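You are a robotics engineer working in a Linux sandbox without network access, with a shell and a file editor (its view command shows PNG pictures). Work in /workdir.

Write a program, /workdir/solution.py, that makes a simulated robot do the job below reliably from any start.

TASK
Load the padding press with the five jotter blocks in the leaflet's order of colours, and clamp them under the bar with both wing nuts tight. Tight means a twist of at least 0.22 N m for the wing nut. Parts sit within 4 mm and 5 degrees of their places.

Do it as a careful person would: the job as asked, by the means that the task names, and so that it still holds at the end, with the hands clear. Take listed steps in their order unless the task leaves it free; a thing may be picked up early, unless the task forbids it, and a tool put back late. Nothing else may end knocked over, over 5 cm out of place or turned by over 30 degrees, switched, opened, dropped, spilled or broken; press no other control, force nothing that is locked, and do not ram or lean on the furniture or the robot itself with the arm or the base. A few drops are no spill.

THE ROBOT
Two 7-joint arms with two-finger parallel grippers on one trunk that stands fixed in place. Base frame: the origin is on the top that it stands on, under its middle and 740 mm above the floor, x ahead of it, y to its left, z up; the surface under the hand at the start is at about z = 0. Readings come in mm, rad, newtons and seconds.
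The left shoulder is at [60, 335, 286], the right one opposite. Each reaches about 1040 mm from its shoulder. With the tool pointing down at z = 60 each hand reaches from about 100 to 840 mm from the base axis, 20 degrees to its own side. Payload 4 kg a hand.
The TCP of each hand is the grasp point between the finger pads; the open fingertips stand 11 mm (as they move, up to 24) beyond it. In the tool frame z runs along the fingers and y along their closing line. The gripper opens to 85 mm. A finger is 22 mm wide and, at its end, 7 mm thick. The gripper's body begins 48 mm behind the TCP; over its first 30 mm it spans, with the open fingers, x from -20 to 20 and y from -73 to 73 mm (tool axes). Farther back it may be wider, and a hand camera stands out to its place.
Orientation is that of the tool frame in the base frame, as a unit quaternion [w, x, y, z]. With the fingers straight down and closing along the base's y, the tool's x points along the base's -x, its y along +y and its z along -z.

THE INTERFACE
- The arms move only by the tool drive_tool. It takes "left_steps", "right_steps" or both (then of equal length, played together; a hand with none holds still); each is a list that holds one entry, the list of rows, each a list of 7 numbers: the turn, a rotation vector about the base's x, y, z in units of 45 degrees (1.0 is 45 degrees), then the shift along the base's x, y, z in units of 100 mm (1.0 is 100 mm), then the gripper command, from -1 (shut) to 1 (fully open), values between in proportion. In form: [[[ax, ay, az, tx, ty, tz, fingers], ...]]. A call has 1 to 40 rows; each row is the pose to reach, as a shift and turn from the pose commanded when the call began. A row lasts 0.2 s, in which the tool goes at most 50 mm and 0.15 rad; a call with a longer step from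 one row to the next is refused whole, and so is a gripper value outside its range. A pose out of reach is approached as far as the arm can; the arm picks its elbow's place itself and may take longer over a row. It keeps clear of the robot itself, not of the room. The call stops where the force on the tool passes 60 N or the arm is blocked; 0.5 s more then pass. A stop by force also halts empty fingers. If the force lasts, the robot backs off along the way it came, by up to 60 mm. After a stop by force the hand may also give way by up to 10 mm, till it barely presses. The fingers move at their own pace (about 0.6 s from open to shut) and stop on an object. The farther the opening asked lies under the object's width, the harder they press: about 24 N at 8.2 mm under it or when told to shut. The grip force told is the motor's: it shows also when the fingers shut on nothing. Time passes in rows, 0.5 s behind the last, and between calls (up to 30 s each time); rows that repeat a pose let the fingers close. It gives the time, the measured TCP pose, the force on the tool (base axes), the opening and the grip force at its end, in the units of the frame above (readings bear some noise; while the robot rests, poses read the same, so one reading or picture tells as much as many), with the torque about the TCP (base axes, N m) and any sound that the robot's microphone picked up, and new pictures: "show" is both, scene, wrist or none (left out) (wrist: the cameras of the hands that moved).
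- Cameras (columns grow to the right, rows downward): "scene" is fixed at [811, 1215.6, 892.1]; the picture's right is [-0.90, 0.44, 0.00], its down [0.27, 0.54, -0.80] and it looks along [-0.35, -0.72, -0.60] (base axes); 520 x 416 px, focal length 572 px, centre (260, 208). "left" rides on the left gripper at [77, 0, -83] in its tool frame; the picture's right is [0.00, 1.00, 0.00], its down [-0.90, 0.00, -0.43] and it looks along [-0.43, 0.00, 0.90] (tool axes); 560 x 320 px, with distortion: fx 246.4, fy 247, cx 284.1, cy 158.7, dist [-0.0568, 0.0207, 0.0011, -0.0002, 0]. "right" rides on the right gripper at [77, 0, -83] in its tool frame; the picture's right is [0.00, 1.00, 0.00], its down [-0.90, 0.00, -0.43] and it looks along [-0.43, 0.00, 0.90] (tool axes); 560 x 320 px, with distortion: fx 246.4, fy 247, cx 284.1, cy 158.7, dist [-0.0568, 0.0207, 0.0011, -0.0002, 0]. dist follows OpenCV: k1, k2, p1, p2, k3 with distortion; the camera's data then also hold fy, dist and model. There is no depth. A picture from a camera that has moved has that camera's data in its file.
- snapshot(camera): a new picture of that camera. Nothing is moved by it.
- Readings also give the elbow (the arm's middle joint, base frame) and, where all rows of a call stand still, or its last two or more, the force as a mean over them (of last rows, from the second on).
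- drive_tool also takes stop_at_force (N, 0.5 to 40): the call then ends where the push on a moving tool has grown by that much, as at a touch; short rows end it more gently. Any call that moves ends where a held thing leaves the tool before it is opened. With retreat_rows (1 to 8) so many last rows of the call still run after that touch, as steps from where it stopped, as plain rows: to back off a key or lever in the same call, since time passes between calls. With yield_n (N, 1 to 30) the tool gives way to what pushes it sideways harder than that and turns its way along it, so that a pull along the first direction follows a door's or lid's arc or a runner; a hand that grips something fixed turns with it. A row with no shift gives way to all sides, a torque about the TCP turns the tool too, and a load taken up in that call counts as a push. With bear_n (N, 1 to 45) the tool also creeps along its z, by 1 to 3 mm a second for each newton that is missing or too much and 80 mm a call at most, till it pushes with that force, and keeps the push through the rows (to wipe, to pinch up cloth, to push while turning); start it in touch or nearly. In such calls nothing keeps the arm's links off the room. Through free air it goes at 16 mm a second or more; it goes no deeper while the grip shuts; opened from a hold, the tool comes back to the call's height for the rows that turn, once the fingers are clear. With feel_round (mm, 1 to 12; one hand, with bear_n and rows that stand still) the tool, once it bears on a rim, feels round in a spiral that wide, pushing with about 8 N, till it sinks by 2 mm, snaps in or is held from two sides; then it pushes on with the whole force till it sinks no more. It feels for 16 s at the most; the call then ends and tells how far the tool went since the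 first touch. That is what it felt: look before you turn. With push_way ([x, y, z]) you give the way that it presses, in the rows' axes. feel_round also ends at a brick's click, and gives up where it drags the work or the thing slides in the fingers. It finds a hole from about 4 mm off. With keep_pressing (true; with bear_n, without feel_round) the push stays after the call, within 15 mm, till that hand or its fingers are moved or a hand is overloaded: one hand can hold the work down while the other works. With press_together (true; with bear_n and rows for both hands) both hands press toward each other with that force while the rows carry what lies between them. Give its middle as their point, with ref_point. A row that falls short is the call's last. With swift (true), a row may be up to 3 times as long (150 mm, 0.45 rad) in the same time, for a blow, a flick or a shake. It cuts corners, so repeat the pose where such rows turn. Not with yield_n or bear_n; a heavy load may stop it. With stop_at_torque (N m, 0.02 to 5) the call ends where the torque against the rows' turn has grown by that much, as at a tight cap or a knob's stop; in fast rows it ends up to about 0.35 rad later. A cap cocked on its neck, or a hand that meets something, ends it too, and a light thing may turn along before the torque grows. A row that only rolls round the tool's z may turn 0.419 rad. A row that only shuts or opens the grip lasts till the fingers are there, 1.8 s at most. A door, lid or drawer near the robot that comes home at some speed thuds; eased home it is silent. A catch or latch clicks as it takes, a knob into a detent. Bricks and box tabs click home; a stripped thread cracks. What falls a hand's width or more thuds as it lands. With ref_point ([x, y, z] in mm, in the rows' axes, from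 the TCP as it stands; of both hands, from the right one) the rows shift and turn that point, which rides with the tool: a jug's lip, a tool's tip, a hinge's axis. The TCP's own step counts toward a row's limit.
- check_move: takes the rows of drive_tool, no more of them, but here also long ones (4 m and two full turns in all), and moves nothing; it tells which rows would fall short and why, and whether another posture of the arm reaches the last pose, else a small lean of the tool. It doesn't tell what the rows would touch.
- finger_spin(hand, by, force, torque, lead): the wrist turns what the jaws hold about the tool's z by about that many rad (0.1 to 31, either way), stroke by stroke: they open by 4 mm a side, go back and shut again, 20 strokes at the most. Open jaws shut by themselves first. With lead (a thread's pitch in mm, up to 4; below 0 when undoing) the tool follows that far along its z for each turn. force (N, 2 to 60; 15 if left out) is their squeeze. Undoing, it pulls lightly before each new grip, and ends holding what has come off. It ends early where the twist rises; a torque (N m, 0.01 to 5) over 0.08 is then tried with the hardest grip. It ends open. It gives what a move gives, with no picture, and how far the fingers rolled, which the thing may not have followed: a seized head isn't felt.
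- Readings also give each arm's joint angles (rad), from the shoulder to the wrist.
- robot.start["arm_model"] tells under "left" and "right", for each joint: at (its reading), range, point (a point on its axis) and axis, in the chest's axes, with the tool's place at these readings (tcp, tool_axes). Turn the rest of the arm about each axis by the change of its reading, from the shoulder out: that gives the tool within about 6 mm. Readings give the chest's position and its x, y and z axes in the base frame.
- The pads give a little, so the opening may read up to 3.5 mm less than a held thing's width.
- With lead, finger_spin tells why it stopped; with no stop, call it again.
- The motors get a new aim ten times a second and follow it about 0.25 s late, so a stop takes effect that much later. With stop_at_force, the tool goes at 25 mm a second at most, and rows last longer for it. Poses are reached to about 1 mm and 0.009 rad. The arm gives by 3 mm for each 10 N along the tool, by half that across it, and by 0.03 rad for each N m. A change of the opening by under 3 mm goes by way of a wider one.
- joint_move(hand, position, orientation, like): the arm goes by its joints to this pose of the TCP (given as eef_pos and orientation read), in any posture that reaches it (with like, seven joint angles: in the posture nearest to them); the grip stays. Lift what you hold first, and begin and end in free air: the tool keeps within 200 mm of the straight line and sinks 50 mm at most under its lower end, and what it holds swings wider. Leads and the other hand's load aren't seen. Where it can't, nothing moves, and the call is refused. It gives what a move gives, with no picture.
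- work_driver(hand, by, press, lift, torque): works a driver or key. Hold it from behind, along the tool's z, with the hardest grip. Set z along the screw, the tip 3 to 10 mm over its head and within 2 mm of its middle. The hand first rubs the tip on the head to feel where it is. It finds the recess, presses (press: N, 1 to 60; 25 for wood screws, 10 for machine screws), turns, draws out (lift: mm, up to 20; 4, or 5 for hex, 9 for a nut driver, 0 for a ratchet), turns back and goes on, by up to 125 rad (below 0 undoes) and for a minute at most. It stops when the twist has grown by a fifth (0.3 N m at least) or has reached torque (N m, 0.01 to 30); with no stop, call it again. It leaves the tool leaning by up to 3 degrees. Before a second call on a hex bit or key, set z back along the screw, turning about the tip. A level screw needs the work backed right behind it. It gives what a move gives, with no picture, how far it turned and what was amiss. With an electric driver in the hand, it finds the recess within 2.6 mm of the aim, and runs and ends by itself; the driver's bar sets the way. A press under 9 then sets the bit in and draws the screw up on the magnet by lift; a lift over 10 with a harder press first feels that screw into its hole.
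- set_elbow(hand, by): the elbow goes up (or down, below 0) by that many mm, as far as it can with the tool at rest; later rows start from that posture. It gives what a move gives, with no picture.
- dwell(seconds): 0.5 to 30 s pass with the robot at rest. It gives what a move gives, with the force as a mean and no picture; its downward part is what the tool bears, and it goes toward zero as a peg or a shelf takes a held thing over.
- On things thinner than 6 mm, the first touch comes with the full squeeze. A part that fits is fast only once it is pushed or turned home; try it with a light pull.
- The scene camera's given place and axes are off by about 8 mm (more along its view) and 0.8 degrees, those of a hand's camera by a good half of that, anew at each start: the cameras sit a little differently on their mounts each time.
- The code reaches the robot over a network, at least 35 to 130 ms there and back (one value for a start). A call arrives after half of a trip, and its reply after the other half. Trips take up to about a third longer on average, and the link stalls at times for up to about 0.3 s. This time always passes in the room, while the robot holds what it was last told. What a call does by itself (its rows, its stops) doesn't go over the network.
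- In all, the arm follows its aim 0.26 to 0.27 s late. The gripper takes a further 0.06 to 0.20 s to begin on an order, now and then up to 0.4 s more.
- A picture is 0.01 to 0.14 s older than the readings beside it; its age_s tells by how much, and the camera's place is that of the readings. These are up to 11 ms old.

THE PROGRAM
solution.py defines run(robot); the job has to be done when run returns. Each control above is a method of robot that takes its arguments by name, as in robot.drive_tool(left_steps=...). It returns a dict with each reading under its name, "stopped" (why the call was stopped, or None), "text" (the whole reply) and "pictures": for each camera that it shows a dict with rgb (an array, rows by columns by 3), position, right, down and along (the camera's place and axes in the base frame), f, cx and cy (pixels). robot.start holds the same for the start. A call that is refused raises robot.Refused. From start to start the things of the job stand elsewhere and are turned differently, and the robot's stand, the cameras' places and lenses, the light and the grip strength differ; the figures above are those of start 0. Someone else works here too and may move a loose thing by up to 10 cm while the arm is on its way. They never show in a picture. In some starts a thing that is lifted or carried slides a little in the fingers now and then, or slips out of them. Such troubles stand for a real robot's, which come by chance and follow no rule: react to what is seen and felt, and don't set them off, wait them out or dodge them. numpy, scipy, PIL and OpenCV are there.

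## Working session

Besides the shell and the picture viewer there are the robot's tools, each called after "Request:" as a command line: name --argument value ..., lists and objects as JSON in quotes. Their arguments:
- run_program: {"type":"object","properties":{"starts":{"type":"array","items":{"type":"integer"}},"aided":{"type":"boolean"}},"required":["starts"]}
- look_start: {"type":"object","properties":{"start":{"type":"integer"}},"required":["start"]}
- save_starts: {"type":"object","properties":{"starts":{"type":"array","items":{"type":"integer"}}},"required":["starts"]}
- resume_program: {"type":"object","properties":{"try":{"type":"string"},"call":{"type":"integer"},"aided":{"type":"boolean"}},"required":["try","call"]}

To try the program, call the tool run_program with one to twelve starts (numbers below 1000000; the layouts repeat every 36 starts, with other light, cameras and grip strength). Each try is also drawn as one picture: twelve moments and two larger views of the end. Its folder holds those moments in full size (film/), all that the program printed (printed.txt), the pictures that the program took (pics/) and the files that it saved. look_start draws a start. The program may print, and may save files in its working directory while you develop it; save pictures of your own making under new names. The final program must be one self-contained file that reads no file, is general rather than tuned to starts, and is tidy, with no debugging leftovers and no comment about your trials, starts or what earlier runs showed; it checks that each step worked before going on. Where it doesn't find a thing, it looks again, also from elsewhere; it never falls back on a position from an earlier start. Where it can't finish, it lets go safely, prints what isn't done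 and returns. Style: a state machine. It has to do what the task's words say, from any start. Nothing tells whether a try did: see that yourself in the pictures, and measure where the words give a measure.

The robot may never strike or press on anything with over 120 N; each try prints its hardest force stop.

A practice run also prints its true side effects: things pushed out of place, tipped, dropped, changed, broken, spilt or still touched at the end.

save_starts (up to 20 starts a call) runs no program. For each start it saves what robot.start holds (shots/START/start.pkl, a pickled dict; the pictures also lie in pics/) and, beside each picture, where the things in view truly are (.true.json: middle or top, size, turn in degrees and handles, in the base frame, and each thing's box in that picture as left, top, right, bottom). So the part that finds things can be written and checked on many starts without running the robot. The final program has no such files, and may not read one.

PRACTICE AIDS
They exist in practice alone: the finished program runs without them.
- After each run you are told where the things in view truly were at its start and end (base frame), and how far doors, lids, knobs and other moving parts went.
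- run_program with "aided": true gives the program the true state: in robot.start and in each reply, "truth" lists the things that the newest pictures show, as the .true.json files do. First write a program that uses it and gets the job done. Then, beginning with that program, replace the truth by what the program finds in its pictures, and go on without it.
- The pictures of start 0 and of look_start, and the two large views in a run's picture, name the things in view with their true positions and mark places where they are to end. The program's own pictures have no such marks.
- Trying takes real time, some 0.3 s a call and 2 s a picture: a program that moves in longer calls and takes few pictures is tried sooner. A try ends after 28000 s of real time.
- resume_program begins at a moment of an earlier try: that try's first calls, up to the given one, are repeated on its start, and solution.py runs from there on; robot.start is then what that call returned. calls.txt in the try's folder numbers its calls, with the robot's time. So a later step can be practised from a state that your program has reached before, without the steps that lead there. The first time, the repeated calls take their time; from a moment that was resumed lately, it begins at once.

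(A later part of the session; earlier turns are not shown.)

Request:
run_program --starts '[0,4,25,11,3,35]'

```text
start 0: the program ran to its end; ended at 154 s after 43 calls; force stops 0; side effects: none; picture: runs/008_start0/film.png
truly, at the start (base frame, mm): jotter block middle [513.0, 239.0, 8.0], turned -83.0 degrees; jotter block middle [67.0, 194.0, 8.0], turned -44.0 degrees; jotter block middle [376.0, 432.0, 8.0], turned 81.0 degrees; jotter block middle [615.0, 385.0, 8.0], turned 140.0 degrees; jotter block middle [528.0, 535.0, 8.0], turned 12.0 degrees; pressing bar middle [267.0, 22.0, 9.0], turned -178.0 degrees; wing nut middle [241.0, -149.0, 11.0], turned -87.0 degrees; leaflet middle [589.0, 5.0, 133.0], turned -145.0 degrees
truly, at the end (base frame, mm): jotter block middle [513.0, 239.0, 8.0], turned -83.0 degrees; jotter block middle [67.0, 194.0, 8.0], turned -44.0 degrees; jotter block middle [376.0, 432.0, 8.0], turned 81.0 degrees; jotter block middle [615.0, 385.0, 8.0], turned 140.0 degrees; jotter block middle [528.0, 535.0, 8.0], turned 12.0 degrees; pressing bar middle [267.0, 22.0, 9.0], turned -178.0 degrees; wing nut middle [241.0, -149.0, 11.0], turned -87.0 degrees; wing nut middle [12.0, -134.0, 11.0], turned -121.0 degrees
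press 1.387031350606187
[288. 186.] -140.72957795130827
left jm 7.6s dq [-0.87 -0.13 -0.32  0.1   0.07  0.01  2.24] off 0.02 
left jm 7.2s dq [-0.74 -0.13 -0.19  0.1   0.08  0.    2.23] off 0.17 
park True
right jm 3.5s dq [ 0.48 -0.05  0.06  0.17  0.48 -0.08 -0.72] off 0.04 
leaflet 1.1520622462976702 [533.43  81.55] None
right jm 7.9s dq [-0.23  0.26 -0.04  0.22 -0.49 -0.53 -1.97] off 0.01 
right jm 5.6s dq [ 0.   -0.01 -0.01  0.01  0.01 -0.01  1.56] off 0.01 
right jm 5.5s dq [-0.03 -0.   -0.06  0.01  0.04 -0.    1.55] off 0.07 
right jm 14.4s dq [ 0.04  0.    0.09 -0.   -0.06  0.   -4.65] off 0.02 
right jm 2.8s dq [ 0.11 -0.39  0.    0.38  0.22  0.14 -0.17] off 0.02 
cover 0.27155172413793105
right jm 11.2s dq [-0.03  0.4  -0.01 -0.65 -0.44 -0.    3.27] off 0.01 
cover 0.43103448275862066
right jm 8.8s dq [ 0.07 -0.86 -0.32  0.71  0.18  0.26 -2.39] off 0.00 
right jm 2.5s dq [ 0.6  -0.05  0.28  0.16  0.06 -0.11 -0.39] off 0.09 
right jm 2.4s dq [ 0.64 -0.04  0.32  0.16  0.06 -0.11 -0.4 ] off 0.14 
right jm 1.7s dq [-0.1   0.21 -0.34  0.04  0.18 -0.17  0.2 ] off 0.04 
cover 0.5668103448275862
right jm 2.8s dq [ 0.02 -0.13  0.15 -0.19 -0.24  0.25  0.53] off 0.12 
right jm 10.3s dq [ 0.03  0.15 -0.07 -0.4  -0.02  0.26  3.31] off 0.04 
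park True
left jm 5.5s dq [ 1.    0.08 -0.16  0.36 -0.   -0.43 -1.6 ] off 0.08 
left jm 5.4s dq [ 1.12  0.07 -0.03  0.36 -0.   -0.43 -1.59] off 0.03 
left jm 4.6s dq [ 0.1  -0.    0.1   0.   -0.01 -0.   -1.22] off 0.08 
left jm 13.6s dq [-0.14  0.01 -0.15 -0.01  0.02  0.    4.34] off 0.07 
left jm 5.5s dq [ 0.12 -0.01  0.13  0.   -0.02  0.   -1.54] off 0.05 
left jm 4.5s dq [-0.76  0.36 -0.05 -0.8   0.15  0.23 -0.92] off 0.01 
cover 0.8297413793103449
left jm 5.3s dq [ 0.33 -0.09  0.05  0.14  0.1   0.18 -1.08] off 0.05 
cover 0.8469827586206896
left jm 4.7s dq [ 0.88 -0.25  0.1   0.14 -0.02  0.09 -0.06] off 0.04 
left jm 2.9s dq [ 0.78 -0.23  0.04  0.12 -0.05  0.09 -0.01] off 0.17 
left jm 3.0s dq [ 0.93 -0.23  0.2   0.14 -0.04  0.08 -0.01] off 0.15 
left jm 2.0s dq [-0.37  0.15 -0.47  0.23  0.13 -0.34  0.06] off 0.09 
cover 0.875
real 128.6623194217682 robot 153.7

start 4: the program ran to its end; ended at 184 s after 55 calls; force stops 0; side effects: none; picture: runs/008_start4/film.png
truly, at the start (base frame, mm): jotter block middle [96.0, -118.0, 8.0], turned 17.0 degrees; jotter block middle [-112.0, 63.0, 8.0], turned -88.0 degrees; jotter block middle [363.0, 142.0, 8.0], turned 39.0 degrees; jotter block middle [253.0, -128.0, 8.0], turned 41.0 degrees; jotter block middle [380.0, -214.0, 8.0], turned -152.0 degrees; pressing bar middle [-188.0, 270.0, 9.0], turned -141.0 degrees; wing nut middle [93.0, 252.0, 11.0], turned -59.0 degrees; wing nut middle [-79.0, 198.0, 11.0], turned 84.0 degrees
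truly, at the end (base frame, mm): jotter block middle [96.0, -118.0, 8.0], turned 17.0 degrees; jotter block middle [-112.0, 63.0, 8.0], turned -88.0 degrees; jotter block middle [363.0, 142.0, 8.0], turned 39.0 degrees; jotter block middle [253.0, -128.0, 8.0], turned 41.0 degrees; jotter block middle [380.0, -214.0, 8.0], turned -152.0 degrees; pressing bar middle [-188.0, 270.0, 9.0], turned -141.0 degrees; wing nut middle [93.0, 252.0, 11.0], turned -59.0 degrees; wing nut middle [-79.0, 198.0, 11.0], turned 84.0 degrees
[-0.1  -0.1   0.    0.32 -0.1  -0.39  1.7 ] off 0.02 
right jm 5.4s dq [-0.01 -0.02 -0.05 -0.13  0.02  0.16  1.52] off 0.07 
right jm 5.3s dq [-0.18  0.04  0.01 -0.03 -0.2   0.08  1.49] off 0.07 
right jm 3.8s dq [-0.82 -0.31  0.06  0.31  0.    0.11  0.43] off 0.01 
cover 0.2952586206896552
right jm 3.7s dq [ 0.82 -0.24  0.64 -0.03  0.23  0.06 -0.19] off 0.01 
right jm 2.9s dq [ 0.12  0.5  -0.74 -0.51  0.19  0.03 -0.74] off 0.00 
right jm 2.8s dq [ 0.11  0.5  -0.72 -0.51  0.17  0.02 -0.73] off 0.03 
cover 0.5495689655172413
right jm 5.6s dq [-0.23 -0.72  0.91  0.73 -0.44 -0.02 -1.3 ] off 0.10 
right jm 2.1s dq [-0.13  0.01 -0.08  0.26  0.18 -0.48 -0.22] off 0.01 
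cover 0.6185344827586207
right jm 8.7s dq [-1.25 -0.21  0.04 -0.34 -0.17  0.75  2.64] off 0.05 
park True
left jm 3.6s dq [ 0.84 -0.01 -0.18  0.23 -0.   -0.23  0.5 ] off 0.16 
left jm 3.7s dq [ 1.04 -0.02  0.02  0.24 -0.01 -0.23  0.51] off 0.13 
left jm 3.2s dq [ 1.03 -0.01  0.01  0.24  0.   -0.23  0.5 ] off 0.10 
left jm 6.5s dq [-0.04 -0.08 -0.02  0.06 -0.01  0.01 -1.88] off 0.12 
left jm 2.8s dq [ 0.74 -0.19  0.53 -0.18  0.15  0.35 -0.48] off 0.15 
left jm 15.3s dq [-0.5   0.2  -0.42  0.18 -0.14 -0.34  5.05] off 0.01 
left jm 3.0s dq [-0.43 -0.03 -0.01  0.04 -0.24 -0.03 -0.67] off 0.01 
left jm 4.9s dq [ 0.64 -0.06 -1.08 -0.2  -0.23  0.06 -0.42] off 0.02 
cover 0.7327586206896551
left jm 3.7s dq [ 0.08 -0.14  0.31 -0.14  0.21  0.4   0.31] off 0.01 
left jm 3.3s dq [-1.02  0.03  0.32 -0.02  0.1   0.01 -0.34] off 0.00 
left jm 3.3s dq [-0.99  0.03  0.34 -0.02  0.1   0.01 -0.36] off 0.01 
left jm 3.3s dq [-0.99  0.02  0.34 -0.02  0.1   0.01 -0.35] off 0.03 
left jm 3.5s dq [-1.08  0.04  0.28 -0.02  0.08  0.01 -0.32] off 0.05 
left jm 3.6s dq [ 0.91  0.26 -0.35 -0.19 -0.   -0.14 -0.17] off 0.19 
left jm 3.8s dq [ 1.23  0.25 -0.01 -0.18 -0.01 -0.14 -0.14] off 0.02 
left jm 3.5s dq [ 1.05  0.26 -0.2  -0.18  0.01 -0.15 -0.16] off 0.04 
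cover 0.7844827586206896
left jm 5.5s dq [-1.14 -0.28  0.3   0.28  0.02  0.06  0.51] off 0.04 
left jm 3.6s dq [-1.17 -0.28  0.25  0.27  0.04  0.06  0.49] off 0.04 
left jm 3.6s dq [-1.14 -0.3   0.26  0.28  0.06  0.06  0.45] off 0.07 
left jm 3.9s dq [ 1.21  0.02 -0.21  0.03 -0.14 -0.03  0.1 ] off 0.03 
left jm 3.8s dq [ 1.22  0.01 -0.19  0.03 -0.14 -0.02  0.11] off 0.01 
left jm 3.9s dq [ 1.23 -0.   -0.2   0.03 -0.12 -0.02  0.09] off 0.03 
left jm 3.8s dq [ 1.22 -0.01 -0.2   0.03 -0.13 -0.02  0.1 ] off 0.07 
cover 0.8232758620689655
real 149.82017540931702 robot 183.5

start 25: the program ran to its end; ended at 172 s after 47 calls; force stops 0; side effects: none; picture: runs/008_start25/film.png
truly, at the start (base frame, mm): jotter block middle [371.0, -56.0, 8.0], turned -17.0 degrees; jotter block middle [99.0, 204.0, 8.0], turned 96.0 degrees; jotter block middle [518.0, 144.0, 8.0], turned 34.0 degrees; jotter block middle [618.0, -7.0, 8.0], turned 89.0 degrees; jotter block middle [527.0, 285.0, 8.0], turned 120.0 degrees; pressing bar middle [10.0, -120.0, 9.0], turned -172.0 degrees; wing nut middle [83.0, 105.0, 11.0], turned -119.0 degrees; wing nut middle [-61.0, 74.0, 11.0], turned -31.0 degrees; leaflet middle [364.0, -270.0, 133.0], turned -176.0 degrees
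truly, at the end (base frame, mm): jotter block middle [371.0, -56.0, 8.0], turned -17.0 degrees; jotter block middle [99.0, 204.0, 8.0], turned 96.0 degrees; jotter block middle [518.0, 144.0, 8.0], turned 34.0 degrees; jotter block middle [618.0, -7.0, 8.0], turned 89.0 degrees; jotter block middle [527.0, 285.0, 8.0], turned 120.0 degrees; pressing bar middle [10.0, -120.0, 9.0], turned -172.0 degrees; wing nut middle [83.0, 105.0, 11.0], turned -119.0 degrees; wing nut middle [-61.0, 74.0, 11.0], turned -31.0 degrees; glue bottle middle [-220.0, -355.0, 88.0], turned -180.0 degrees
right hand): the arm was blocked; the commanded pose is now the measured one
right jm 1.8s dq [ 0.31  0.05  0.16  0.01  0.03 -0.04 -0.11] off 0.53 stopped (right hand): the arm was blocked (forearm on something outside); the commanded pose is now the measured one
right jm 4.7s dq [ 0.12  0.03 -0.28 -0.   -0.   -0.05 -0.1 ] off 0.45 stopped (right hand): the arm was blocked; the commanded pose is now the measured one
park False
left jm 3.0s dq [-0.29  0.13 -0.65  0.1  -0.05 -0.29  0.04] off 0.03 
left jm 2.6s dq [-0.37  0.14 -0.7   0.11 -0.07 -0.3   0.06] off 0.02 
leaflet 0.5730158239038948 [ 439.1  -173.46] None
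left jm 12.5s dq [-0.54  0.41  0.01  0.26 -0.26 -0.25 -3.59] off 0.01 
left jm 5.6s dq [ 0.02 -0.    0.02  0.   -0.01 -0.   -1.55] off 0.02 
left jm 14.6s dq [-0.03  0.   -0.04  0.    0.01 -0.    4.69] off 0.02 
left jm 4.7s dq [-0.15 -0.13 -0.    0.21 -0.2  -0.23 -1.27] off 0.02 
left jm 3.5s dq [-0.25  0.31 -0.   -0.67 -0.01  0.48  0.57] off 0.02 
left jm 2.5s dq [-0.25  0.31 -0.02 -0.67  0.    0.48  0.56] off 0.04 
cover 0.3017241379310345
left jm 7.6s dq [ 1.09 -0.65  0.02  1.04  0.17 -0.74 -1.84] off 0.02 
cover 0.5323275862068966
left jm 4.8s dq [ 0.53 -0.34  0.66  0.14  0.15  0.4   0.6 ] off 0.05 
left jm 2.9s dq [-0.07 -0.1  -0.8  -0.   -0.17  0.13  0.7 ] off 0.04 
left jm 2.2s dq [ 0.36  0.13  0.12  0.16 -0.18 -0.44 -0.5 ] off 0.06 
cover 0.7068965517241379
left jm 9.3s dq [ 0.34  0.15 -0.26 -0.7   0.22  0.71 -2.86] off 0.32 
park True
right jm 5.4s dq [ 0.6   0.01  1.04  0.07  0.15 -0.1   0.79] off 0.08 
right jm 3.6s dq [ 0.67  0.05  1.12  0.07  0.14 -0.1   0.81] off 0.10 
right jm 2.6s dq [-0.73  0.26 -0.65  0.07 -0.02 -0.31 -0.52] off 0.07 
right jm 2.7s dq [-0.73  0.32 -0.57  0.07 -0.1  -0.31 -0.44] off 0.01 
right jm 5.5s dq [-0.03  0.   -0.05 -0.    0.03 -0.    1.54] off 0.06 
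right jm 5.6s dq [-0.01  0.   -0.02  0.    0.01  0.    1.57] off 0.08 
right jm 14.5s dq [ 0.08 -0.01  0.12  0.01 -0.06 -0.   -4.66] off 0.04 
right jm 11.3s dq [-0.2   0.26 -0.09 -0.72 -0.15  0.29  3.3 ] off 0.05 
cover 0.771551724137931
right jm 3.6s dq [-0.56  0.04  0.03 -0.07 -0.07  0.17  0.57] off 0.02 
cover 0.8125
right jm 4.9s dq [ 0.77 -0.45  0.01  0.38  0.12  0.08  0.24] off 0.01 
right jm 2.6s dq [ 0.73 -0.45 -0.03  0.38  0.11  0.09  0.26] off 0.05 
right jm 4.7s dq [ 0.08 -0.01 -0.65  0.29 -0.12 -0.32 -1.36] off 0.08 
right jm 3.4s dq [ 0.04 -0.01  0.65  0.2  -0.16 -0.19  0.87] off 0.06 
cover 0.8469827586206896
real 154.7006435394287 robot 171.6

start 11: the program ran to its end; ended at 137 s after 40 calls; force stops 0; side effects: none; picture: runs/008_start11/film.png
truly, at the start (base frame, mm): jotter block middle [518.0, 288.0, 8.0], turned -61.0 degrees; jotter block middle [109.0, 111.0, 8.0], turned -47.0 degrees; jotter block middle [327.0, 567.0, 8.0], turned -121.0 degrees; jotter block middle [517.0, 554.0, 8.0], turned -153.0 degrees; jotter block middle [443.0, 167.0, 8.0], turned 33.0 degrees; pressing bar middle [286.0, 12.0, 9.0], turned 38.0 degrees; wing nut middle [105.0, -30.0, 11.0], turned -83.0 degrees; wing nut middle [-13.0, 86.0, 11.0], turned -27.0 degrees; leaflet middle [470.0, -79.0, 133.0], turned -143.0 degrees
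truly, at the end (base frame, mm): jotter block middle [518.0, 288.0, 8.0], turned -61.0 degrees; jotter block middle [109.0, 111.0, 8.0], turned -47.0 degrees; jotter block middle [327.0, 567.0, 8.0], turned -121.0 degrees; jotter block middle [517.0, 554.0, 8.0], turned -153.0 degrees; jotter block middle [443.0, 167.0, 8.0], turned 33.0 degrees; pressing bar middle [286.0, 12.0, 9.0], turned 38.0 degrees; wing nut middle [105.0, -30.0, 11.0], turned -83.0 degrees; wing nut middle [-13.0, 86.0, 11.0], turned -27.0 degrees
press 1.1698476304014387
[300. 189.] -135.0
right jm 13.3s dq [-0.68 -0.52  0.25  0.62 -0.02 -0.1  -4.17] off 0.20 
park True
left jm 2.7s dq [ 0.18 -0.3  -0.5   0.36 -0.27 -0.45  0.17] off 0.06 
leaflet 0.8954549738094433 [411.38 -10.58] ['blue', 'green', 'yellow', 'orange', 'pink']
left jm 5.2s dq [ 0.36  0.33 -0.08  0.41  0.34 -0.37  1.05] off 0.04 
left jm 4.6s dq [ 0.04 -0.01  0.04  0.01 -0.01  0.   -1.21] off 0.01 
left jm 13.7s dq [-0.08  0.01 -0.09 -0.01  0.01  0.    4.33] off 0.09 
left jm 5.6s dq [ 0.13 -0.    0.15  0.   -0.03  0.   -1.52] off 0.06 
left jm 4.1s dq [-0.77  0.02 -0.02 -0.31 -0.06  0.06 -0.01] off 0.04 
cover 0.2952586206896552
left jm 4.5s dq [ 0.64  0.04 -0.07 -0.05 -0.08  0.18  0.88] off 0.06 
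left jm 3.4s dq [ 0.72  0.04  0.02 -0.05 -0.09  0.19  0.9 ] off 0.02 
cover 0.5452586206896551
left jm 5.8s dq [-0.7   0.12  0.   -0.18  0.2  -0.1  -1.33] off 0.01 
left jm 4.6s dq [-0.66  0.12  0.05 -0.18  0.18 -0.1  -1.33] off 0.04 
cover 0.6573275862068966
left jm 5.1s dq [-0.75 -0.25  0.02  0.04 -0.08  0.31  1.29] off 0.04 
left jm 4.5s dq [-0.52 -0.26  0.22  0.05 -0.04  0.31  1.27] off 0.29 
park True
right jm 5.6s dq [ 0.92  0.75 -0.2  -0.26 -0.01 -0.48  1.61] off 0.01 
right jm 5.6s dq [ 0.   -0.01  0.    0.01  0.   -0.01  1.56] off 0.01 
right jm 4.6s dq [-0.   -0.07 -0.04 -0.03  0.02  0.09  1.2 ] off 0.04 
right jm 13.6s dq [ 0.02  0.07  0.07  0.02 -0.04 -0.09 -4.31] off 0.03 
right jm 6.2s dq [-0.82 -1.09 -1.    0.75 -0.29  0.19  1.35] off 0.00 
right jm 3.4s dq [ 1.04  0.07  0.46  0.12  0.27 -0.1  -0.61] off 0.05 
right jm 3.5s dq [ 1.04  0.1   0.44  0.11  0.28 -0.1  -0.63] off 0.11 
cover 0.7521551724137931
right jm 4.8s dq [-0.82 -0.31  0.09 -0.17 -0.24  0.44  0.34] off 0.10 
right jm 3.5s dq [-0.35  0.93 -0.02 -0.54  0.13 -0.61  0.94] off 0.01 
cover 0.8125
right jm 6.6s dq [ 0.11 -0.04  0.01  0.06 -0.37  0.09  1.63] off 0.01 
cover 0.8318965517241379
real 111.14831280708313 robot 136.8

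start 3: the program ran to its end; ended at 149 s after 35 calls; force stops 0; side effects: none; picture: runs/008_start3/film.png
truly, at the start (base frame, mm): jotter block middle [321.0, 169.0, 8.0], turned 96.0 degrees; jotter block middle [380.0, -53.0, 8.0], turned 91.0 degrees; jotter block middle [59.0, 206.0, 8.0], turned -168.0 degrees; jotter block middle [372.0, 389.0, 8.0], turned 62.0 degrees; jotter block middle [186.0, 399.0, 8.0], turned 18.0 degrees; pressing bar middle [374.0, -225.0, 9.0], turned 51.0 degrees; wing nut middle [165.0, -277.0, 11.0], turned -107.0 degrees; wing nut middle [183.0, -346.0, 11.0], turned 110.0 degrees; leaflet middle [579.0, -24.0, 133.0], turned -90.0 degrees; paint brush middle [655.0, 450.0, 8.0], turned -78.0 degrees
truly, at the end (base frame, mm): jotter block middle [321.0, 169.0, 8.0], turned 96.0 degrees; jotter block middle [380.0, -53.0, 8.0], turned 91.0 degrees; jotter block middle [59.0, 206.0, 8.0], turned -168.0 degrees; jotter block middle [372.0, 389.0, 8.0], turned 62.0 degrees; jotter block middle [186.0, 399.0, 8.0], turned 18.0 degrees; pressing bar middle [374.0, -225.0, 9.0], turned 51.0 degrees; wing nut middle [165.0, -277.0, 11.0], turned -107.0 degrees; wing nut middle [183.0, -346.0, 11.0], turned 110.0 degrees
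press 1.1702971682820227
[228.   0.] -89.32394487827061
left jm 14.3s dq [-0.91 -0.22 -0.8   0.13  0.15  0.02  4.51] off 0.10 
park True
right jm 2.8s dq [ 0.39 -0.37 -0.1   0.58  0.49 -0.31 -0.52] off 0.12 
leaflet 1.1598724499940207 [476.81 -25.05] None
right jm 6.1s dq [-0.18  0.25  0.1   0.4  -0.49 -0.55 -1.25] off 0.02 
right jm 5.7s dq [-0.02 -0.   -0.03  0.01  0.02  0.    1.54] off 0.05 
right jm 14.7s dq [ 0.04 -0.01  0.06  0.01 -0.02 -0.01 -4.68] off 0.01 
right jm 4.5s dq [ 0.17 -0.05 -0.06  0.11  0.28 -0.09  1.15] off 0.05 
right jm 9.7s dq [-0.1   0.51  0.05 -1.18 -0.52  0.62  2.72] off 0.00 
cover 0.28879310344827586
right jm 13.6s dq [-0.59 -0.79  0.13  1.18  0.33 -0.07 -4.03] off 0.14 
cover 0.5711206896551724
right jm 5.5s dq [-0.61 -0.26 -0.14  0.2   0.17 -0.18  1.18] off 0.02 
cover 0.6767241379310345
right jm 11.6s dq [-0.5   0.26  0.14 -0.77 -0.26  0.51  3.54] off 0.14 
park True
left jm 7.7s dq [ 0.82  0.17 -0.08  0.22  0.   -0.39 -2.3 ] off 0.02 
left jm 7.4s dq [ 0.88  0.16  0.01  0.23 -0.02 -0.4  -2.28] off 0.03 
left jm 14.7s dq [-0.08  0.   -0.1   0.    0.04 -0.01  4.67] off 0.07 
left jm 5.0s dq [-0.05 -0.14  0.11  0.22 -0.23 -0.24 -1.25] off 0.03 
left jm 6.6s dq [ 0.13  0.13 -0.01 -0.23  0.19  0.24 -1.85] off 0.03 
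left jm 5.0s dq [-1.15 -0.62 -0.03  0.33  0.28  0.29 -0.56] off 0.02 
cover 0.7823275862068966
left jm 4.7s dq [ 1.05  0.55 -0.02 -0.52 -0.01 -0.14  0.47] off 0.02 
cover 0.8275862068965517
left jm 6.4s dq [ 0.55 -0.27 -0.23  0.31 -0.13  0.29 -1.48] off 0.26 
cover 0.8599137931034483
real 119.49318957328796 robot 148.8

start 35: the program ran to its end; ended at 167 s after 45 calls; force stops 0; side effects: none; picture: runs/008_start35/film.png
truly, at the start (base frame, mm): jotter block middle [179.0, -62.0, 8.0], turned 39.0 degrees; jotter block middle [175.0, -301.0, 8.0], turned 119.0 degrees; jotter block middle [47.0, -189.0, 8.0], turned -102.0 degrees; jotter block middle [174.0, 189.0, 8.0], turned 101.0 degrees; jotter block middle [146.0, 24.0, 8.0], turned -134.0 degrees; pressing bar middle [604.0, -362.0, 9.0], turned -136.0 degrees; wing nut middle [399.0, -526.0, 11.0], turned 165.0 degrees; wing nut middle [377.0, -413.0, 11.0], turned 178.0 degrees; leaflet middle [449.0, -58.0, 133.0], turned -44.0 degrees
truly, at the end (base frame, mm): jotter block middle [179.0, -62.0, 8.0], turned 39.0 degrees; jotter block middle [175.0, -301.0, 8.0], turned 119.0 degrees; jotter block middle [47.0, -189.0, 8.0], turned -102.0 degrees; jotter block middle [174.0, 189.0, 8.0], turned 101.0 degrees; jotter block middle [146.0, 24.0, 8.0], turned -134.0 degrees; pressing bar middle [604.0, -362.0, 9.0], turned -136.0 degrees; wing nut middle [399.0, -526.0, 11.0], turned 165.0 degrees; wing nut middle [377.0, -413.0, 11.0], turned 178.0 degrees; leaflet middle [449.0, -58.0, 133.0], turned -44.0 degrees
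press 1.232146268844657
[ 309. -162.] -42.81126614607531
left jm 17.0s dq [-0.05 -0.27  0.06  0.38 -0.04 -0.11 -5.16] off 0.06 
left jm 2.9s dq [ 0.84 -0.5   0.03  0.58  0.08 -0.09  0.68] off 0.05 
left jm 3.0s dq [ 0.81 -0.49  0.13  0.57  0.   -0.08  0.78] off 0.12 
left jm 2.9s dq [ 0.08  0.34 -0.31 -0.26 -0.07 -0.07 -0.72] off 0.11 
park True
right jm 3.2s dq [ 0.58 -0.68 -0.74  0.77  0.11 -0.65 -0.35] off 0.01 
leaflet 0.8300279587016314 [ 388.27 -120.87] ['blue', 'green', 'yellow', 'orange', 'pink']
right jm 15.5s dq [ 0.09  0.44 -0.04  0.31  0.19 -0.27  4.54] off 0.04 
right jm 3.7s dq [-0.56  0.3  -0.74 -0.26  0.29  0.3   0.91] off 0.02 
right jm 12.7s dq [ 0.59 -0.3   0.8   0.26 -0.3  -0.29 -4.03] off 0.02 
right jm 5.5s dq [-0.03  0.01 -0.04 -0.01  0.    0.    1.55] off 0.02 
right jm 6.9s dq [-0.9   0.3  -0.   -0.74 -0.23  0.52  1.74] off 0.02 
cover 0.2974137931034483
right jm 3.8s dq [ 0.77 -0.11  0.02  0.16 -0.   -0.05  0.04] off 0.01 
right jm 2.7s dq [ 0.75 -0.1  -0.01  0.16 -0.   -0.04  0.05] off 0.02 
cover 0.5301724137931034
right jm 5.0s dq [ 0.36 -0.01  0.01  0.01  0.02 -0.27 -1.12] off 0.01 
cover 0.6206896551724138
right jm 4.5s dq [-0.9  -0.19  0.61 -0.2   0.18  0.32 -1.01] off 0.07 
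right jm 3.6s dq [-1.02 -0.19  0.48 -0.21  0.19  0.33 -1.01] off 0.01 
right jm 3.7s dq [-0.96 -0.17  0.57 -0.2   0.17  0.32 -0.99] off 0.03 
right jm 3.7s dq [ 1.13  0.07 -0.64  0.14 -0.13 -0.08  0.07] off 0.06 
right jm 3.8s dq [ 1.18  0.05 -0.64  0.14 -0.11 -0.07  0.03] off 0.08 
right jm 3.7s dq [ 1.15  0.05 -0.64  0.14 -0.12 -0.08  0.05] off 0.12 
right jm 2.2s dq [ 0.45  0.11  0.06 -0.04  0.03 -0.06  0.  ] off 0.21 
park True
left jm 4.2s dq [-0.67 -0.24 -0.06  0.13 -0.05  0.09 -0.71] off 0.08 
left jm 16.3s dq [-0.6   0.85  0.11 -0.31  0.08 -0.53  5.41] off 0.06 
left jm 4.8s dq [-0.13  0.03  0.06  0.13 -0.26 -0.19 -1.26] off 0.01 
left jm 6.3s dq [ 0.15  0.05 -0.01 -0.12  0.23  0.1  -1.84] off 0.01 
left jm 5.6s dq [ 0.02 -0.01  0.03  0.01 -0.02 -0.01 -1.56] off 0.02 
left jm 3.3s dq [ 0.61 -0.15 -0.05  0.    0.28  0.2   0.07] off 0.02 
cover 0.6767241379310345
left jm 4.0s dq [-0.24 -0.77  0.03  0.9   0.01 -0.19  0.22] off 0.01 
cover 0.7025862068965517
left jm 9.8s dq [-0.31  0.9  -0.01 -1.14 -0.5   0.14  2.81] off 0.01 
cover 0.7176724137931034
real 142.26701521873474 robot 167.0
```

```bash
cd /workdir; ls runs; for d in runs/008*; do cut -c1-150 $d/printed.txt | sed 's/  */ /g'; done
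```

```text
002_start1
004_start0
005_start0
006_start0
007_start0
008_start0
008_start11
008_start25
008_start3
008_start35
008_start4
press 1.387031350606187
[288. 186.] -140.72957795130827
left jm 7.6s dq [-0.87 -0.13 -0.32 0.1 0.07 0.01 2.24] off 0.02 
left jm 7.2s dq [-0.74 -0.13 -0.19 0.1 0.08 0. 2.23] off 0.17 
park True
right jm 3.5s dq [ 0.48 -0.05 0.06 0.17 0.48 -0.08 -0.72] off 0.04 
leaflet 1.1520622462976702 [533.43 81.55] None
right jm 7.9s dq [-0.23 0.26 -0.04 0.22 -0.49 -0.53 -1.97] off 0.01 
right jm 5.6s dq [ 0. -0.01 -0.01 0.01 0.01 -0.01 1.56] off 0.01 
right jm 5.5s dq [-0.03 -0. -0.06 0.01 0.04 -0. 1.55] off 0.07 
right jm 14.4s dq [ 0.04 0. 0.09 -0. -0.06 0. -4.65] off 0.02 
right jm 2.8s dq [ 0.11 -0.39 0. 0.38 0.22 0.14 -0.17] off 0.02 
cover 0.27155172413793105
right jm 11.2s dq [-0.03 0.4 -0.01 -0.65 -0.44 -0. 3.27] off 0.01 
cover 0.43103448275862066
right jm 8.8s dq [ 0.07 -0.86 -0.32 0.71 0.18 0.26 -2.39] off 0.00 
right jm 2.5s dq [ 0.6 -0.05 0.28 0.16 0.06 -0.11 -0.39] off 0.09 
right jm 2.4s dq [ 0.64 -0.04 0.32 0.16 0.06 -0.11 -0.4 ] off 0.14 
right jm 1.7s dq [-0.1 0.21 -0.34 0.04 0.18 -0.17 0.2 ] off 0.04 
cover 0.5668103448275862
right jm 2.8s dq [ 0.02 -0.13 0.15 -0.19 -0.24 0.25 0.53] off 0.12 
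right jm 10.3s dq [ 0.03 0.15 -0.07 -0.4 -0.02 0.26 3.31] off 0.04 
park True
left jm 5.5s dq [ 1. 0.08 -0.16 0.36 -0. -0.43 -1.6 ] off 0.08 
left jm 5.4s dq [ 1.12 0.07 -0.03 0.36 -0. -0.43 -1.59] off 0.03 
left jm 4.6s dq [ 0.1 -0. 0.1 0. -0.01 -0. -1.22] off 0.08 
left jm 13.6s dq [-0.14 0.01 -0.15 -0.01 0.02 0. 4.34] off 0.07 
left jm 5.5s dq [ 0.12 -0.01 0.13 0. -0.02 0. -1.54] off 0.05 
left jm 4.5s dq [-0.76 0.36 -0.05 -0.8 0.15 0.23 -0.92] off 0.01 
cover 0.8297413793103449
left jm 5.3s dq [ 0.33 -0.09 0.05 0.14 0.1 0.18 -1.08] off 0.05 
cover 0.8469827586206896
left jm 4.7s dq [ 0.88 -0.25 0.1 0.14 -0.02 0.09 -0.06] off 0.04 
left jm 2.9s dq [ 0.78 -0.23 0.04 0.12 -0.05 0.09 -0.01] off 0.17 
left jm 3.0s dq [ 0.93 -0.23 0.2 0.14 -0.04 0.08 -0.01] off 0.15 
left jm 2.0s dq [-0.37 0.15 -0.47 0.23 0.13 -0.34 0.06] off 0.09 
cover 0.875
real 128.6623194217682 robot 153.7
press 1.1698476304014387
[300. 189.] -135.0
right jm 13.3s dq [-0.68 -0.52 0.25 0.62 -0.02 -0.1 -4.17] off 0.20 
park True
left jm 2.7s dq [ 0.18 -0.3 -0.5 0.36 -0.27 -0.45 0.17] off 0.06 
leaflet 0.8954549738094433 [411.38 -10.58] ['blue', 'green', 'yellow', 'orange', 'pink']
left jm 5.2s dq [ 0.36 0.33 -0.08 0.41 0.34 -0.37 1.05] off 0.04 
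left jm 4.6s dq [ 0.04 -0.01 0.04 0.01 -0.01 0. -1.21] off 0.01 
left jm 13.7s dq [-0.08 0.01 -0.09 -0.01 0.01 0. 4.33] off 0.09 
left jm 5.6s dq [ 0.13 -0. 0.15 0. -0.03 0. -1.52] off 0.06 
left jm 4.1s dq [-0.77 0.02 -0.02 -0.31 -0.06 0.06 -0.01] off 0.04 
cover 0.2952586206896552
left jm 4.5s dq [ 0.64 0.04 -0.07 -0.05 -0.08 0.18 0.88] off 0.06 
left jm 3.4s dq [ 0.72 0.04 0.02 -0.05 -0.09 0.19 0.9 ] off 0.02 
cover 0.5452586206896551
left jm 5.8s dq [-0.7 0.12 0. -0.18 0.2 -0.1 -1.33] off 0.01 
left jm 4.6s dq [-0.66 0.12 0.05 -0.18 0.18 -0.1 -1.33] off 0.04 
cover 0.6573275862068966
left jm 5.1s dq [-0.75 -0.25 0.02 0.04 -0.08 0.31 1.29] off 0.04 
left jm 4.5s dq [-0.52 -0.26 0.22 0.05 -0.04 0.31 1.27] off 0.29 
park True
right jm 5.6s dq [ 0.92 0.75 -0.2 -0.26 -0.01 -0.48 1.61] off 0.01 
right jm 5.6s dq [ 0. -0.01 0. 0.01 0. -0.01 1.56] off 0.01 
right jm 4.6s dq [-0. -0.07 -0.04 -0.03 0.02 0.09 1.2 ] off 0.04 
right jm 13.6s dq [ 0.02 0.07 0.07 0.02 -0.04 -0.09 -4.31] off 0.03 
right jm 6.2s dq [-0.82 -1.09 -1. 0.75 -0.29 0.19 1.35] off 0.00 
right jm 3.4s dq [ 1.04 0.07 0.46 0.12 0.27 -0.1 -0.61] off 0.05 
right jm 3.5s dq [ 1.04 0.1 0.44 0.11 0.28 -0.1 -0.63] off 0.11 
cover 0.7521551724137931
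right jm 4.8s dq [-0.82 -0.31 0.09 -0.17 -0.24 0.44 0.34] off 0.10 
right jm 3.5s dq [-0.35 0.93 -0.02 -0.54 0.13 -0.61 0.94] off 0.01 
cover 0.8125
right jm 6.6s dq [ 0.11 -0.04 0.01 0.06 -0.37 0.09 1.63] off 0.01 
cover 0.8318965517241379
real 111.14831280708313 robot 136.8
press 1.1969493063743428
[291. 57.] -171.40563307303768
right jm 13.8s dq [-0.68 -0.9 0.15 0.77 -0.13 0.12 -3.48] off 0.01 
right jm 3.0s dq [ 0.9 0.13 -0.76 -0.2 -0.16 -0.02 -0.24] off 0.21 stopped (right hand): the arm was blocked; the commanded pose is now the measure
right jm 1.8s dq [ 0.31 0.05 0.16 0.01 0.03 -0.04 -0.11] off 0.53 stopped (right hand): the arm was blocked (forearm on something outside); the co
right jm 4.7s dq [ 0.12 0.03 -0.28 -0. -0. -0.05 -0.1 ] off 0.45 stopped (right hand): the arm was blocked; the commanded pose is now the measure
park False
left jm 3.0s dq [-0.29 0.13 -0.65 0.1 -0.05 -0.29 0.04] off 0.03 
left jm 2.6s dq [-0.37 0.14 -0.7 0.11 -0.07 -0.3 0.06] off 0.02 
leaflet 0.5730158239038948 [ 439.1 -173.46] None
left jm 12.5s dq [-0.54 0.41 0.01 0.26 -0.26 -0.25 -3.59] off 0.01 
left jm 5.6s dq [ 0.02 -0. 0.02 0. -0.01 -0. -1.55] off 0.02 
left jm 14.6s dq [-0.03 0. -0.04 0. 0.01 -0. 4.69] off 0.02 
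left jm 4.7s dq [-0.15 -0.13 -0. 0.21 -0.2 -0.23 -1.27] off 0.02 
left jm 3.5s dq [-0.25 0.31 -0. -0.67 -0.01 0.48 0.57] off 0.02 
left jm 2.5s dq [-0.25 0.31 -0.02 -0.67 0. 0.48 0.56] off 0.04 
cover 0.3017241379310345
left jm 7.6s dq [ 1.09 -0.65 0.02 1.04 0.17 -0.74 -1.84] off 0.02 
cover 0.5323275862068966
left jm 4.8s dq [ 0.53 -0.34 0.66 0.14 0.15 0.4 0.6 ] off 0.05 
left jm 2.9s dq [-0.07 -0.1 -0.8 -0. -0.17 0.13 0.7 ] off 0.04 
left jm 2.2s dq [ 0.36 0.13 0.12 0.16 -0.18 -0.44 -0.5 ] off 0.06 
cover 0.7068965517241379
left jm 9.3s dq [ 0.34 0.15 -0.26 -0.7 0.22 0.71 -2.86] off 0.32 
park True
right jm 5.4s dq [ 0.6 0.01 1.04 0.07 0.15 -0.1 0.79] off 0.08 
right jm 3.6s dq [ 0.67 0.05 1.12 0.07 0.14 -0.1 0.81] off 0.10 
right jm 2.6s dq [-0.73 0.26 -0.65 0.07 -0.02 -0.31 -0.52] off 0.07 
right jm 2.7s dq [-0.73 0.32 -0.57 0.07 -0.1 -0.31 -0.44] off 0.01 
right jm 5.5s dq [-0.03 0. -0.05 -0. 0.03 -0. 1.54] off 0.06 
right jm 5.6s dq [-0.01 0. -0.02 0. 0.01 0. 1.57] off 0.08 
right jm 14.5s dq [ 0.08 -0.01 0.12 0.01 -0.06 -0. -4.66] off 0.04 
right jm 11.3s dq [-0.2 0.26 -0.09 -0.72 -0.15 0.29 3.3 ] off 0.05 
cover 0.771551724137931
right jm 3.6s dq [-0.56 0.04 0.03 -0.07 -0.07 0.17 0.57] off 0.02 
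cover 0.8125
right jm 4.9s dq [ 0.77 -0.45 0.01 0.38 0.12 0.08 0.24] off 0.01 
right jm 2.6s dq [ 0.73 -0.45 -0.03 0.38 0.11 0.09 0.26] off 0.05 
right jm 4.7s dq [ 0.08 -0.01 -0.65 0.29 -0.12 -0.32 -1.36] off 0.08 
right jm 3.4s dq [ 0.04 -0.01 0.65 0.2 -0.16 -0.19 0.87] off 0.06 
cover 0.8469827586206896
real 154.7006435394287 robot 171.6
press 1.1702971682820227
[228. 0.] -89.32394487827061
left jm 14.3s dq [-0.91 -0.22 -0.8 0.13 0.15 0.02 4.51] off 0.10 
park True
right jm 2.8s dq [ 0.39 -0.37 -0.1 0.58 0.49 -0.31 -0.52] off 0.12 
leaflet 1.1598724499940207 [476.81 -25.05] None
right jm 6.1s dq [-0.18 0.25 0.1 0.4 -0.49 -0.55 -1.25] off 0.02 
right jm 5.7s dq [-0.02 -0. -0.03 0.01 0.02 0. 1.54] off 0.05 
right jm 14.7s dq [ 0.04 -0.01 0.06 0.01 -0.02 -0.01 -4.68] off 0.01 
right jm 4.5s dq [ 0.17 -0.05 -0.06 0.11 0.28 -0.09 1.15] off 0.05 
right jm 9.7s dq [-0.1 0.51 0.05 -1.18 -0.52 0.62 2.72] off 0.00 
cover 0.28879310344827586
right jm 13.6s dq [-0.59 -0.79 0.13 1.18 0.33 -0.07 -4.03] off 0.14 
cover 0.5711206896551724
right jm 5.5s dq [-0.61 -0.26 -0.14 0.2 0.17 -0.18 1.18] off 0.02 
cover 0.6767241379310345
right jm 11.6s dq [-0.5 0.26 0.14 -0.77 -0.26 0.51 3.54] off 0.14 
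park True
left jm 7.7s dq [ 0.82 0.17 -0.08 0.22 0. -0.39 -2.3 ] off 0.02 
left jm 7.4s dq [ 0.88 0.16 0.01 0.23 -0.02 -0.4 -2.28] off 0.03 
left jm 14.7s dq [-0.08 0. -0.1 0. 0.04 -0.01 4.67] off 0.07 
left jm 5.0s dq [-0.05 -0.14 0.11 0.22 -0.23 -0.24 -1.25] off 0.03 
left jm 6.6s dq [ 0.13 0.13 -0.01 -0.23 0.19 0.24 -1.85] off 0.03 
left jm 5.0s dq [-1.15 -0.62 -0.03 0.33 0.28 0.29 -0.56] off 0.02 
cover 0.7823275862068966
left jm 4.7s dq [ 1.05 0.55 -0.02 -0.52 -0.01 -0.14 0.47] off 0.02 
cover 0.8275862068965517
left jm 6.4s dq [ 0.55 -0.27 -0.23 0.31 -0.13 0.29 -1.48] off 0.26 
cover 0.8599137931034483
real 119.49318957328796 robot 148.8
press 1.232146268844657
[ 309. -162.] -42.81126614607531
left jm 17.0s dq [-0.05 -0.27 0.06 0.38 -0.04 -0.11 -5.16] off 0.06 
left jm 2.9s dq [ 0.84 -0.5 0.03 0.58 0.08 -0.09 0.68] off 0.05 
left jm 3.0s dq [ 0.81 -0.49 0.13 0.57 0. -0.08 0.78] off 0.12 
left jm 2.9s dq [ 0.08 0.34 -0.31 -0.26 -0.07 -0.07 -0.72] off 0.11 
park True
right jm 3.2s dq [ 0.58 -0.68 -0.74 0.77 0.11 -0.65 -0.35] off 0.01 
leaflet 0.8300279587016314 [ 388.27 -120.87] ['blue', 'green', 'yellow', 'orange', 'pink']
right jm 15.5s dq [ 0.09 0.44 -0.04 0.31 0.19 -0.27 4.54] off 0.04 
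right jm 3.7s dq [-0.56 0.3 -0.74 -0.26 0.29 0.3 0.91] off 0.02 
right jm 12.7s dq [ 0.59 -0.3 0.8 0.26 -0.3 -0.29 -4.03] off 0.02 
right jm 5.5s dq [-0.03 0.01 -0.04 -0.01 0. 0. 1.55] off 0.02 
right jm 6.9s dq [-0.9 0.3 -0. -0.74 -0.23 0.52 1.74] off 0.02 
cover 0.2974137931034483
right jm 3.8s dq [ 0.77 -0.11 0.02 0.16 -0. -0.05 0.04] off 0.01 
right jm 2.7s dq [ 0.75 -0.1 -0.01 0.16 -0. -0.04 0.05] off 0.02 
cover 0.5301724137931034
right jm 5.0s dq [ 0.36 -0.01 0.01 0.01 0.02 -0.27 -1.12] off 0.01 
cover 0.6206896551724138
right jm 4.5s dq [-0.9 -0.19 0.61 -0.2 0.18 0.32 -1.01] off 0.07 
right jm 3.6s dq [-1.02 -0.19 0.48 -0.21 0.19 0.33 -1.01] off 0.01 
right jm 3.7s dq [-0.96 -0.17 0.57 -0.2 0.17 0.32 -0.99] off 0.03 
right jm 3.7s dq [ 1.13 0.07 -0.64 0.14 -0.13 -0.08 0.07] off 0.06 
right jm 3.8s dq [ 1.18 0.05 -0.64 0.14 -0.11 -0.07 0.03] off 0.08 
right jm 3.7s dq [ 1.15 0.05 -0.64 0.14 -0.12 -0.08 0.05] off 0.12 
right jm 2.2s dq [ 0.45 0.11 0.06 -0.04 0.03 -0.06 0. ] off 0.21 
park True
left jm 4.2s dq [-0.67 -0.24 -0.06 0.13 -0.05 0.09 -0.71] off 0.08 
left jm 16.3s dq [-0.6 0.85 0.11 -0.31 0.08 -0.53 5.41] off 0.06 
left jm 4.8s dq [-0.13 0.03 0.06 0.13 -0.26 -0.19 -1.26] off 0.01 
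left jm 6.3s dq [ 0.15 0.05 -0.01 -0.12 0.23 0.1 -1.84] off 0.01 
left jm 5.6s dq [ 0.02 -0.01 0.03 0.01 -0.02 -0.01 -1.56] off 0.02 
left jm 3.3s dq [ 0.61 -0.15 -0.05 0. 0.28 0.2 0.07] off 0.02 
cover 0.6767241379310345
left jm 4.0s dq [-0.24 -0.77 0.03 0.9 0.01 -0.19 0.22] off 0.01 
cover 0.7025862068965517
left jm 9.8s dq [-0.31 0.9 -0.01 -1.14 -0.5 0.14 2.81] off 0.01 
cover 0.7176724137931034
real 142.26701521873474 robot 167.0
press 1.3819497184115805
[ 36. 114.] 129.27042204869176
left jm 7.5s dq [-0.32 -0.29 0.79 0.13 -0.28 -0.06 -2.21] off 0.09 
left jm 7.3s dq [-0.38 -0.26 0.67 0.14 -0.24 -0.05 -2.26] off 0.06 
park True
right jm 11.8s dq [ 0.91 -0. 0.26 0.08 -0.52 0.09 -3.68] off 0.04 
leaflet 1.0027115077829662 [-95.92 -71.38] None
right jm 4.2s dq [-0.19 0.07 -0.82 -0.12 0.65 -0.04 -0.07] off 0.01 
right jm 4.6s dq [ 0.58 0.28 0.83 0.15 -0.08 -0.34 -1.33] off 0.02 
right jm 5.9s dq [-0.1 -0.1 0. 0.32 -0.1 -0.39 1.7 ] off 0.02 
right jm 5.4s dq [-0.01 -0.02 -0.05 -0.13 0.02 0.16 1.52] off 0.07 
right jm 5.3s dq [-0.18 0.04 0.01 -0.03 -0.2 0.08 1.49] off 0.07 
right jm 3.8s dq [-0.82 -0.31 0.06 0.31 0. 0.11 0.43] off 0.01 
cover 0.2952586206896552
right jm 3.7s dq [ 0.82 -0.24 0.64 -0.03 0.23 0.06 -0.19] off 0.01 
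right jm 2.9s dq [ 0.12 0.5 -0.74 -0.51 0.19 0.03 -0.74] off 0.00 
right jm 2.8s dq [ 0.11 0.5 -0.72 -0.51 0.17 0.02 -0.73] off 0.03 
cover 0.5495689655172413
right jm 5.6s dq [-0.23 -0.72 0.91 0.73 -0.44 -0.02 -1.3 ] off 0.10 
right jm 2.1s dq [-0.13 0.01 -0.08 0.26 0.18 -0.48 -0.22] off 0.01 
cover 0.6185344827586207
right jm 8.7s dq [-1.25 -0.21 0.04 -0.34 -0.17 0.75 2.64] off 0.05 
park True
left jm 3.6s dq [ 0.84 -0.01 -0.18 0.23 -0. -0.23 0.5 ] off 0.16 
left jm 3.7s dq [ 1.04 -0.02 0.02 0.24 -0.01 -0.23 0.51] off 0.13 
left jm 3.2s dq [ 1.03 -0.01 0.01 0.24 0. -0.23 0.5 ] off 0.10 
left jm 6.5s dq [-0.04 -0.08 -0.02 0.06 -0.01 0.01 -1.88] off 0.12 
left jm 2.8s dq [ 0.74 -0.19 0.53 -0.18 0.15 0.35 -0.48] off 0.15 
left jm 15.3s dq [-0.5 0.2 -0.42 0.18 -0.14 -0.34 5.05] off 0.01 
left jm 3.0s dq [-0.43 -0.03 -0.01 0.04 -0.24 -0.03 -0.67] off 0.01 
left jm 4.9s dq [ 0.64 -0.06 -1.08 -0.2 -0.23 0.06 -0.42] off 0.02 
cover 0.7327586206896551
left jm 3.7s dq [ 0.08 -0.14 0.31 -0.14 0.21 0.4 0.31] off 0.01 
left jm 3.3s dq [-1.02 0.03 0.32 -0.02 0.1 0.01 -0.34] off 0.00 
left jm 3.3s dq [-0.99 0.03 0.34 -0.02 0.1 0.01 -0.36] off 0.01 
left jm 3.3s dq [-0.99 0.02 0.34 -0.02 0.1 0.01 -0.35] off 0.03 
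left jm 3.5s dq [-1.08 0.04 0.28 -0.02 0.08 0.01 -0.32] off 0.05 
left jm 3.6s dq [ 0.91 0.26 -0.35 -0.19 -0. -0.14 -0.17] off 0.19 
left jm 3.8s dq [ 1.23 0.25 -0.01 -0.18 -0.01 -0.14 -0.14] off 0.02 
left jm 3.5s dq [ 1.05 0.26 -0.2 -0.18 0.01 -0.15 -0.16] off 0.04 
cover 0.7844827586206896
left jm 5.5s dq [-1.14 -0.28 0.3 0.28 0.02 0.06 0.51] off 0.04 
left jm 3.6s dq [-1.17 -0.28 0.25 0.27 0.04 0.06 0.49] off 0.04 
left jm 3.6s dq [-1.14 -0.3 0.26 0.28 0.06 0.06 0.45] off 0.07 
left jm 3.9s dq [ 1.21 0.02 -0.21 0.03 -0.14 -0.03 0.1 ] off 0.03 
left jm 3.8s dq [ 1.22 0.01 -0.19 0.03 -0.14 -0.02 0.11] off 0.01 
left jm 3.9s dq [ 1.23 -0. -0.2 0.03 -0.12 -0.02 0.09] off 0.03 
left jm 3.8s dq [ 1.22 -0.01 -0.2 0.03 -0.13 -0.02 0.1 ] off 0.07 
cover 0.8232758620689655
real 149.82017540931702 robot 183.5
```

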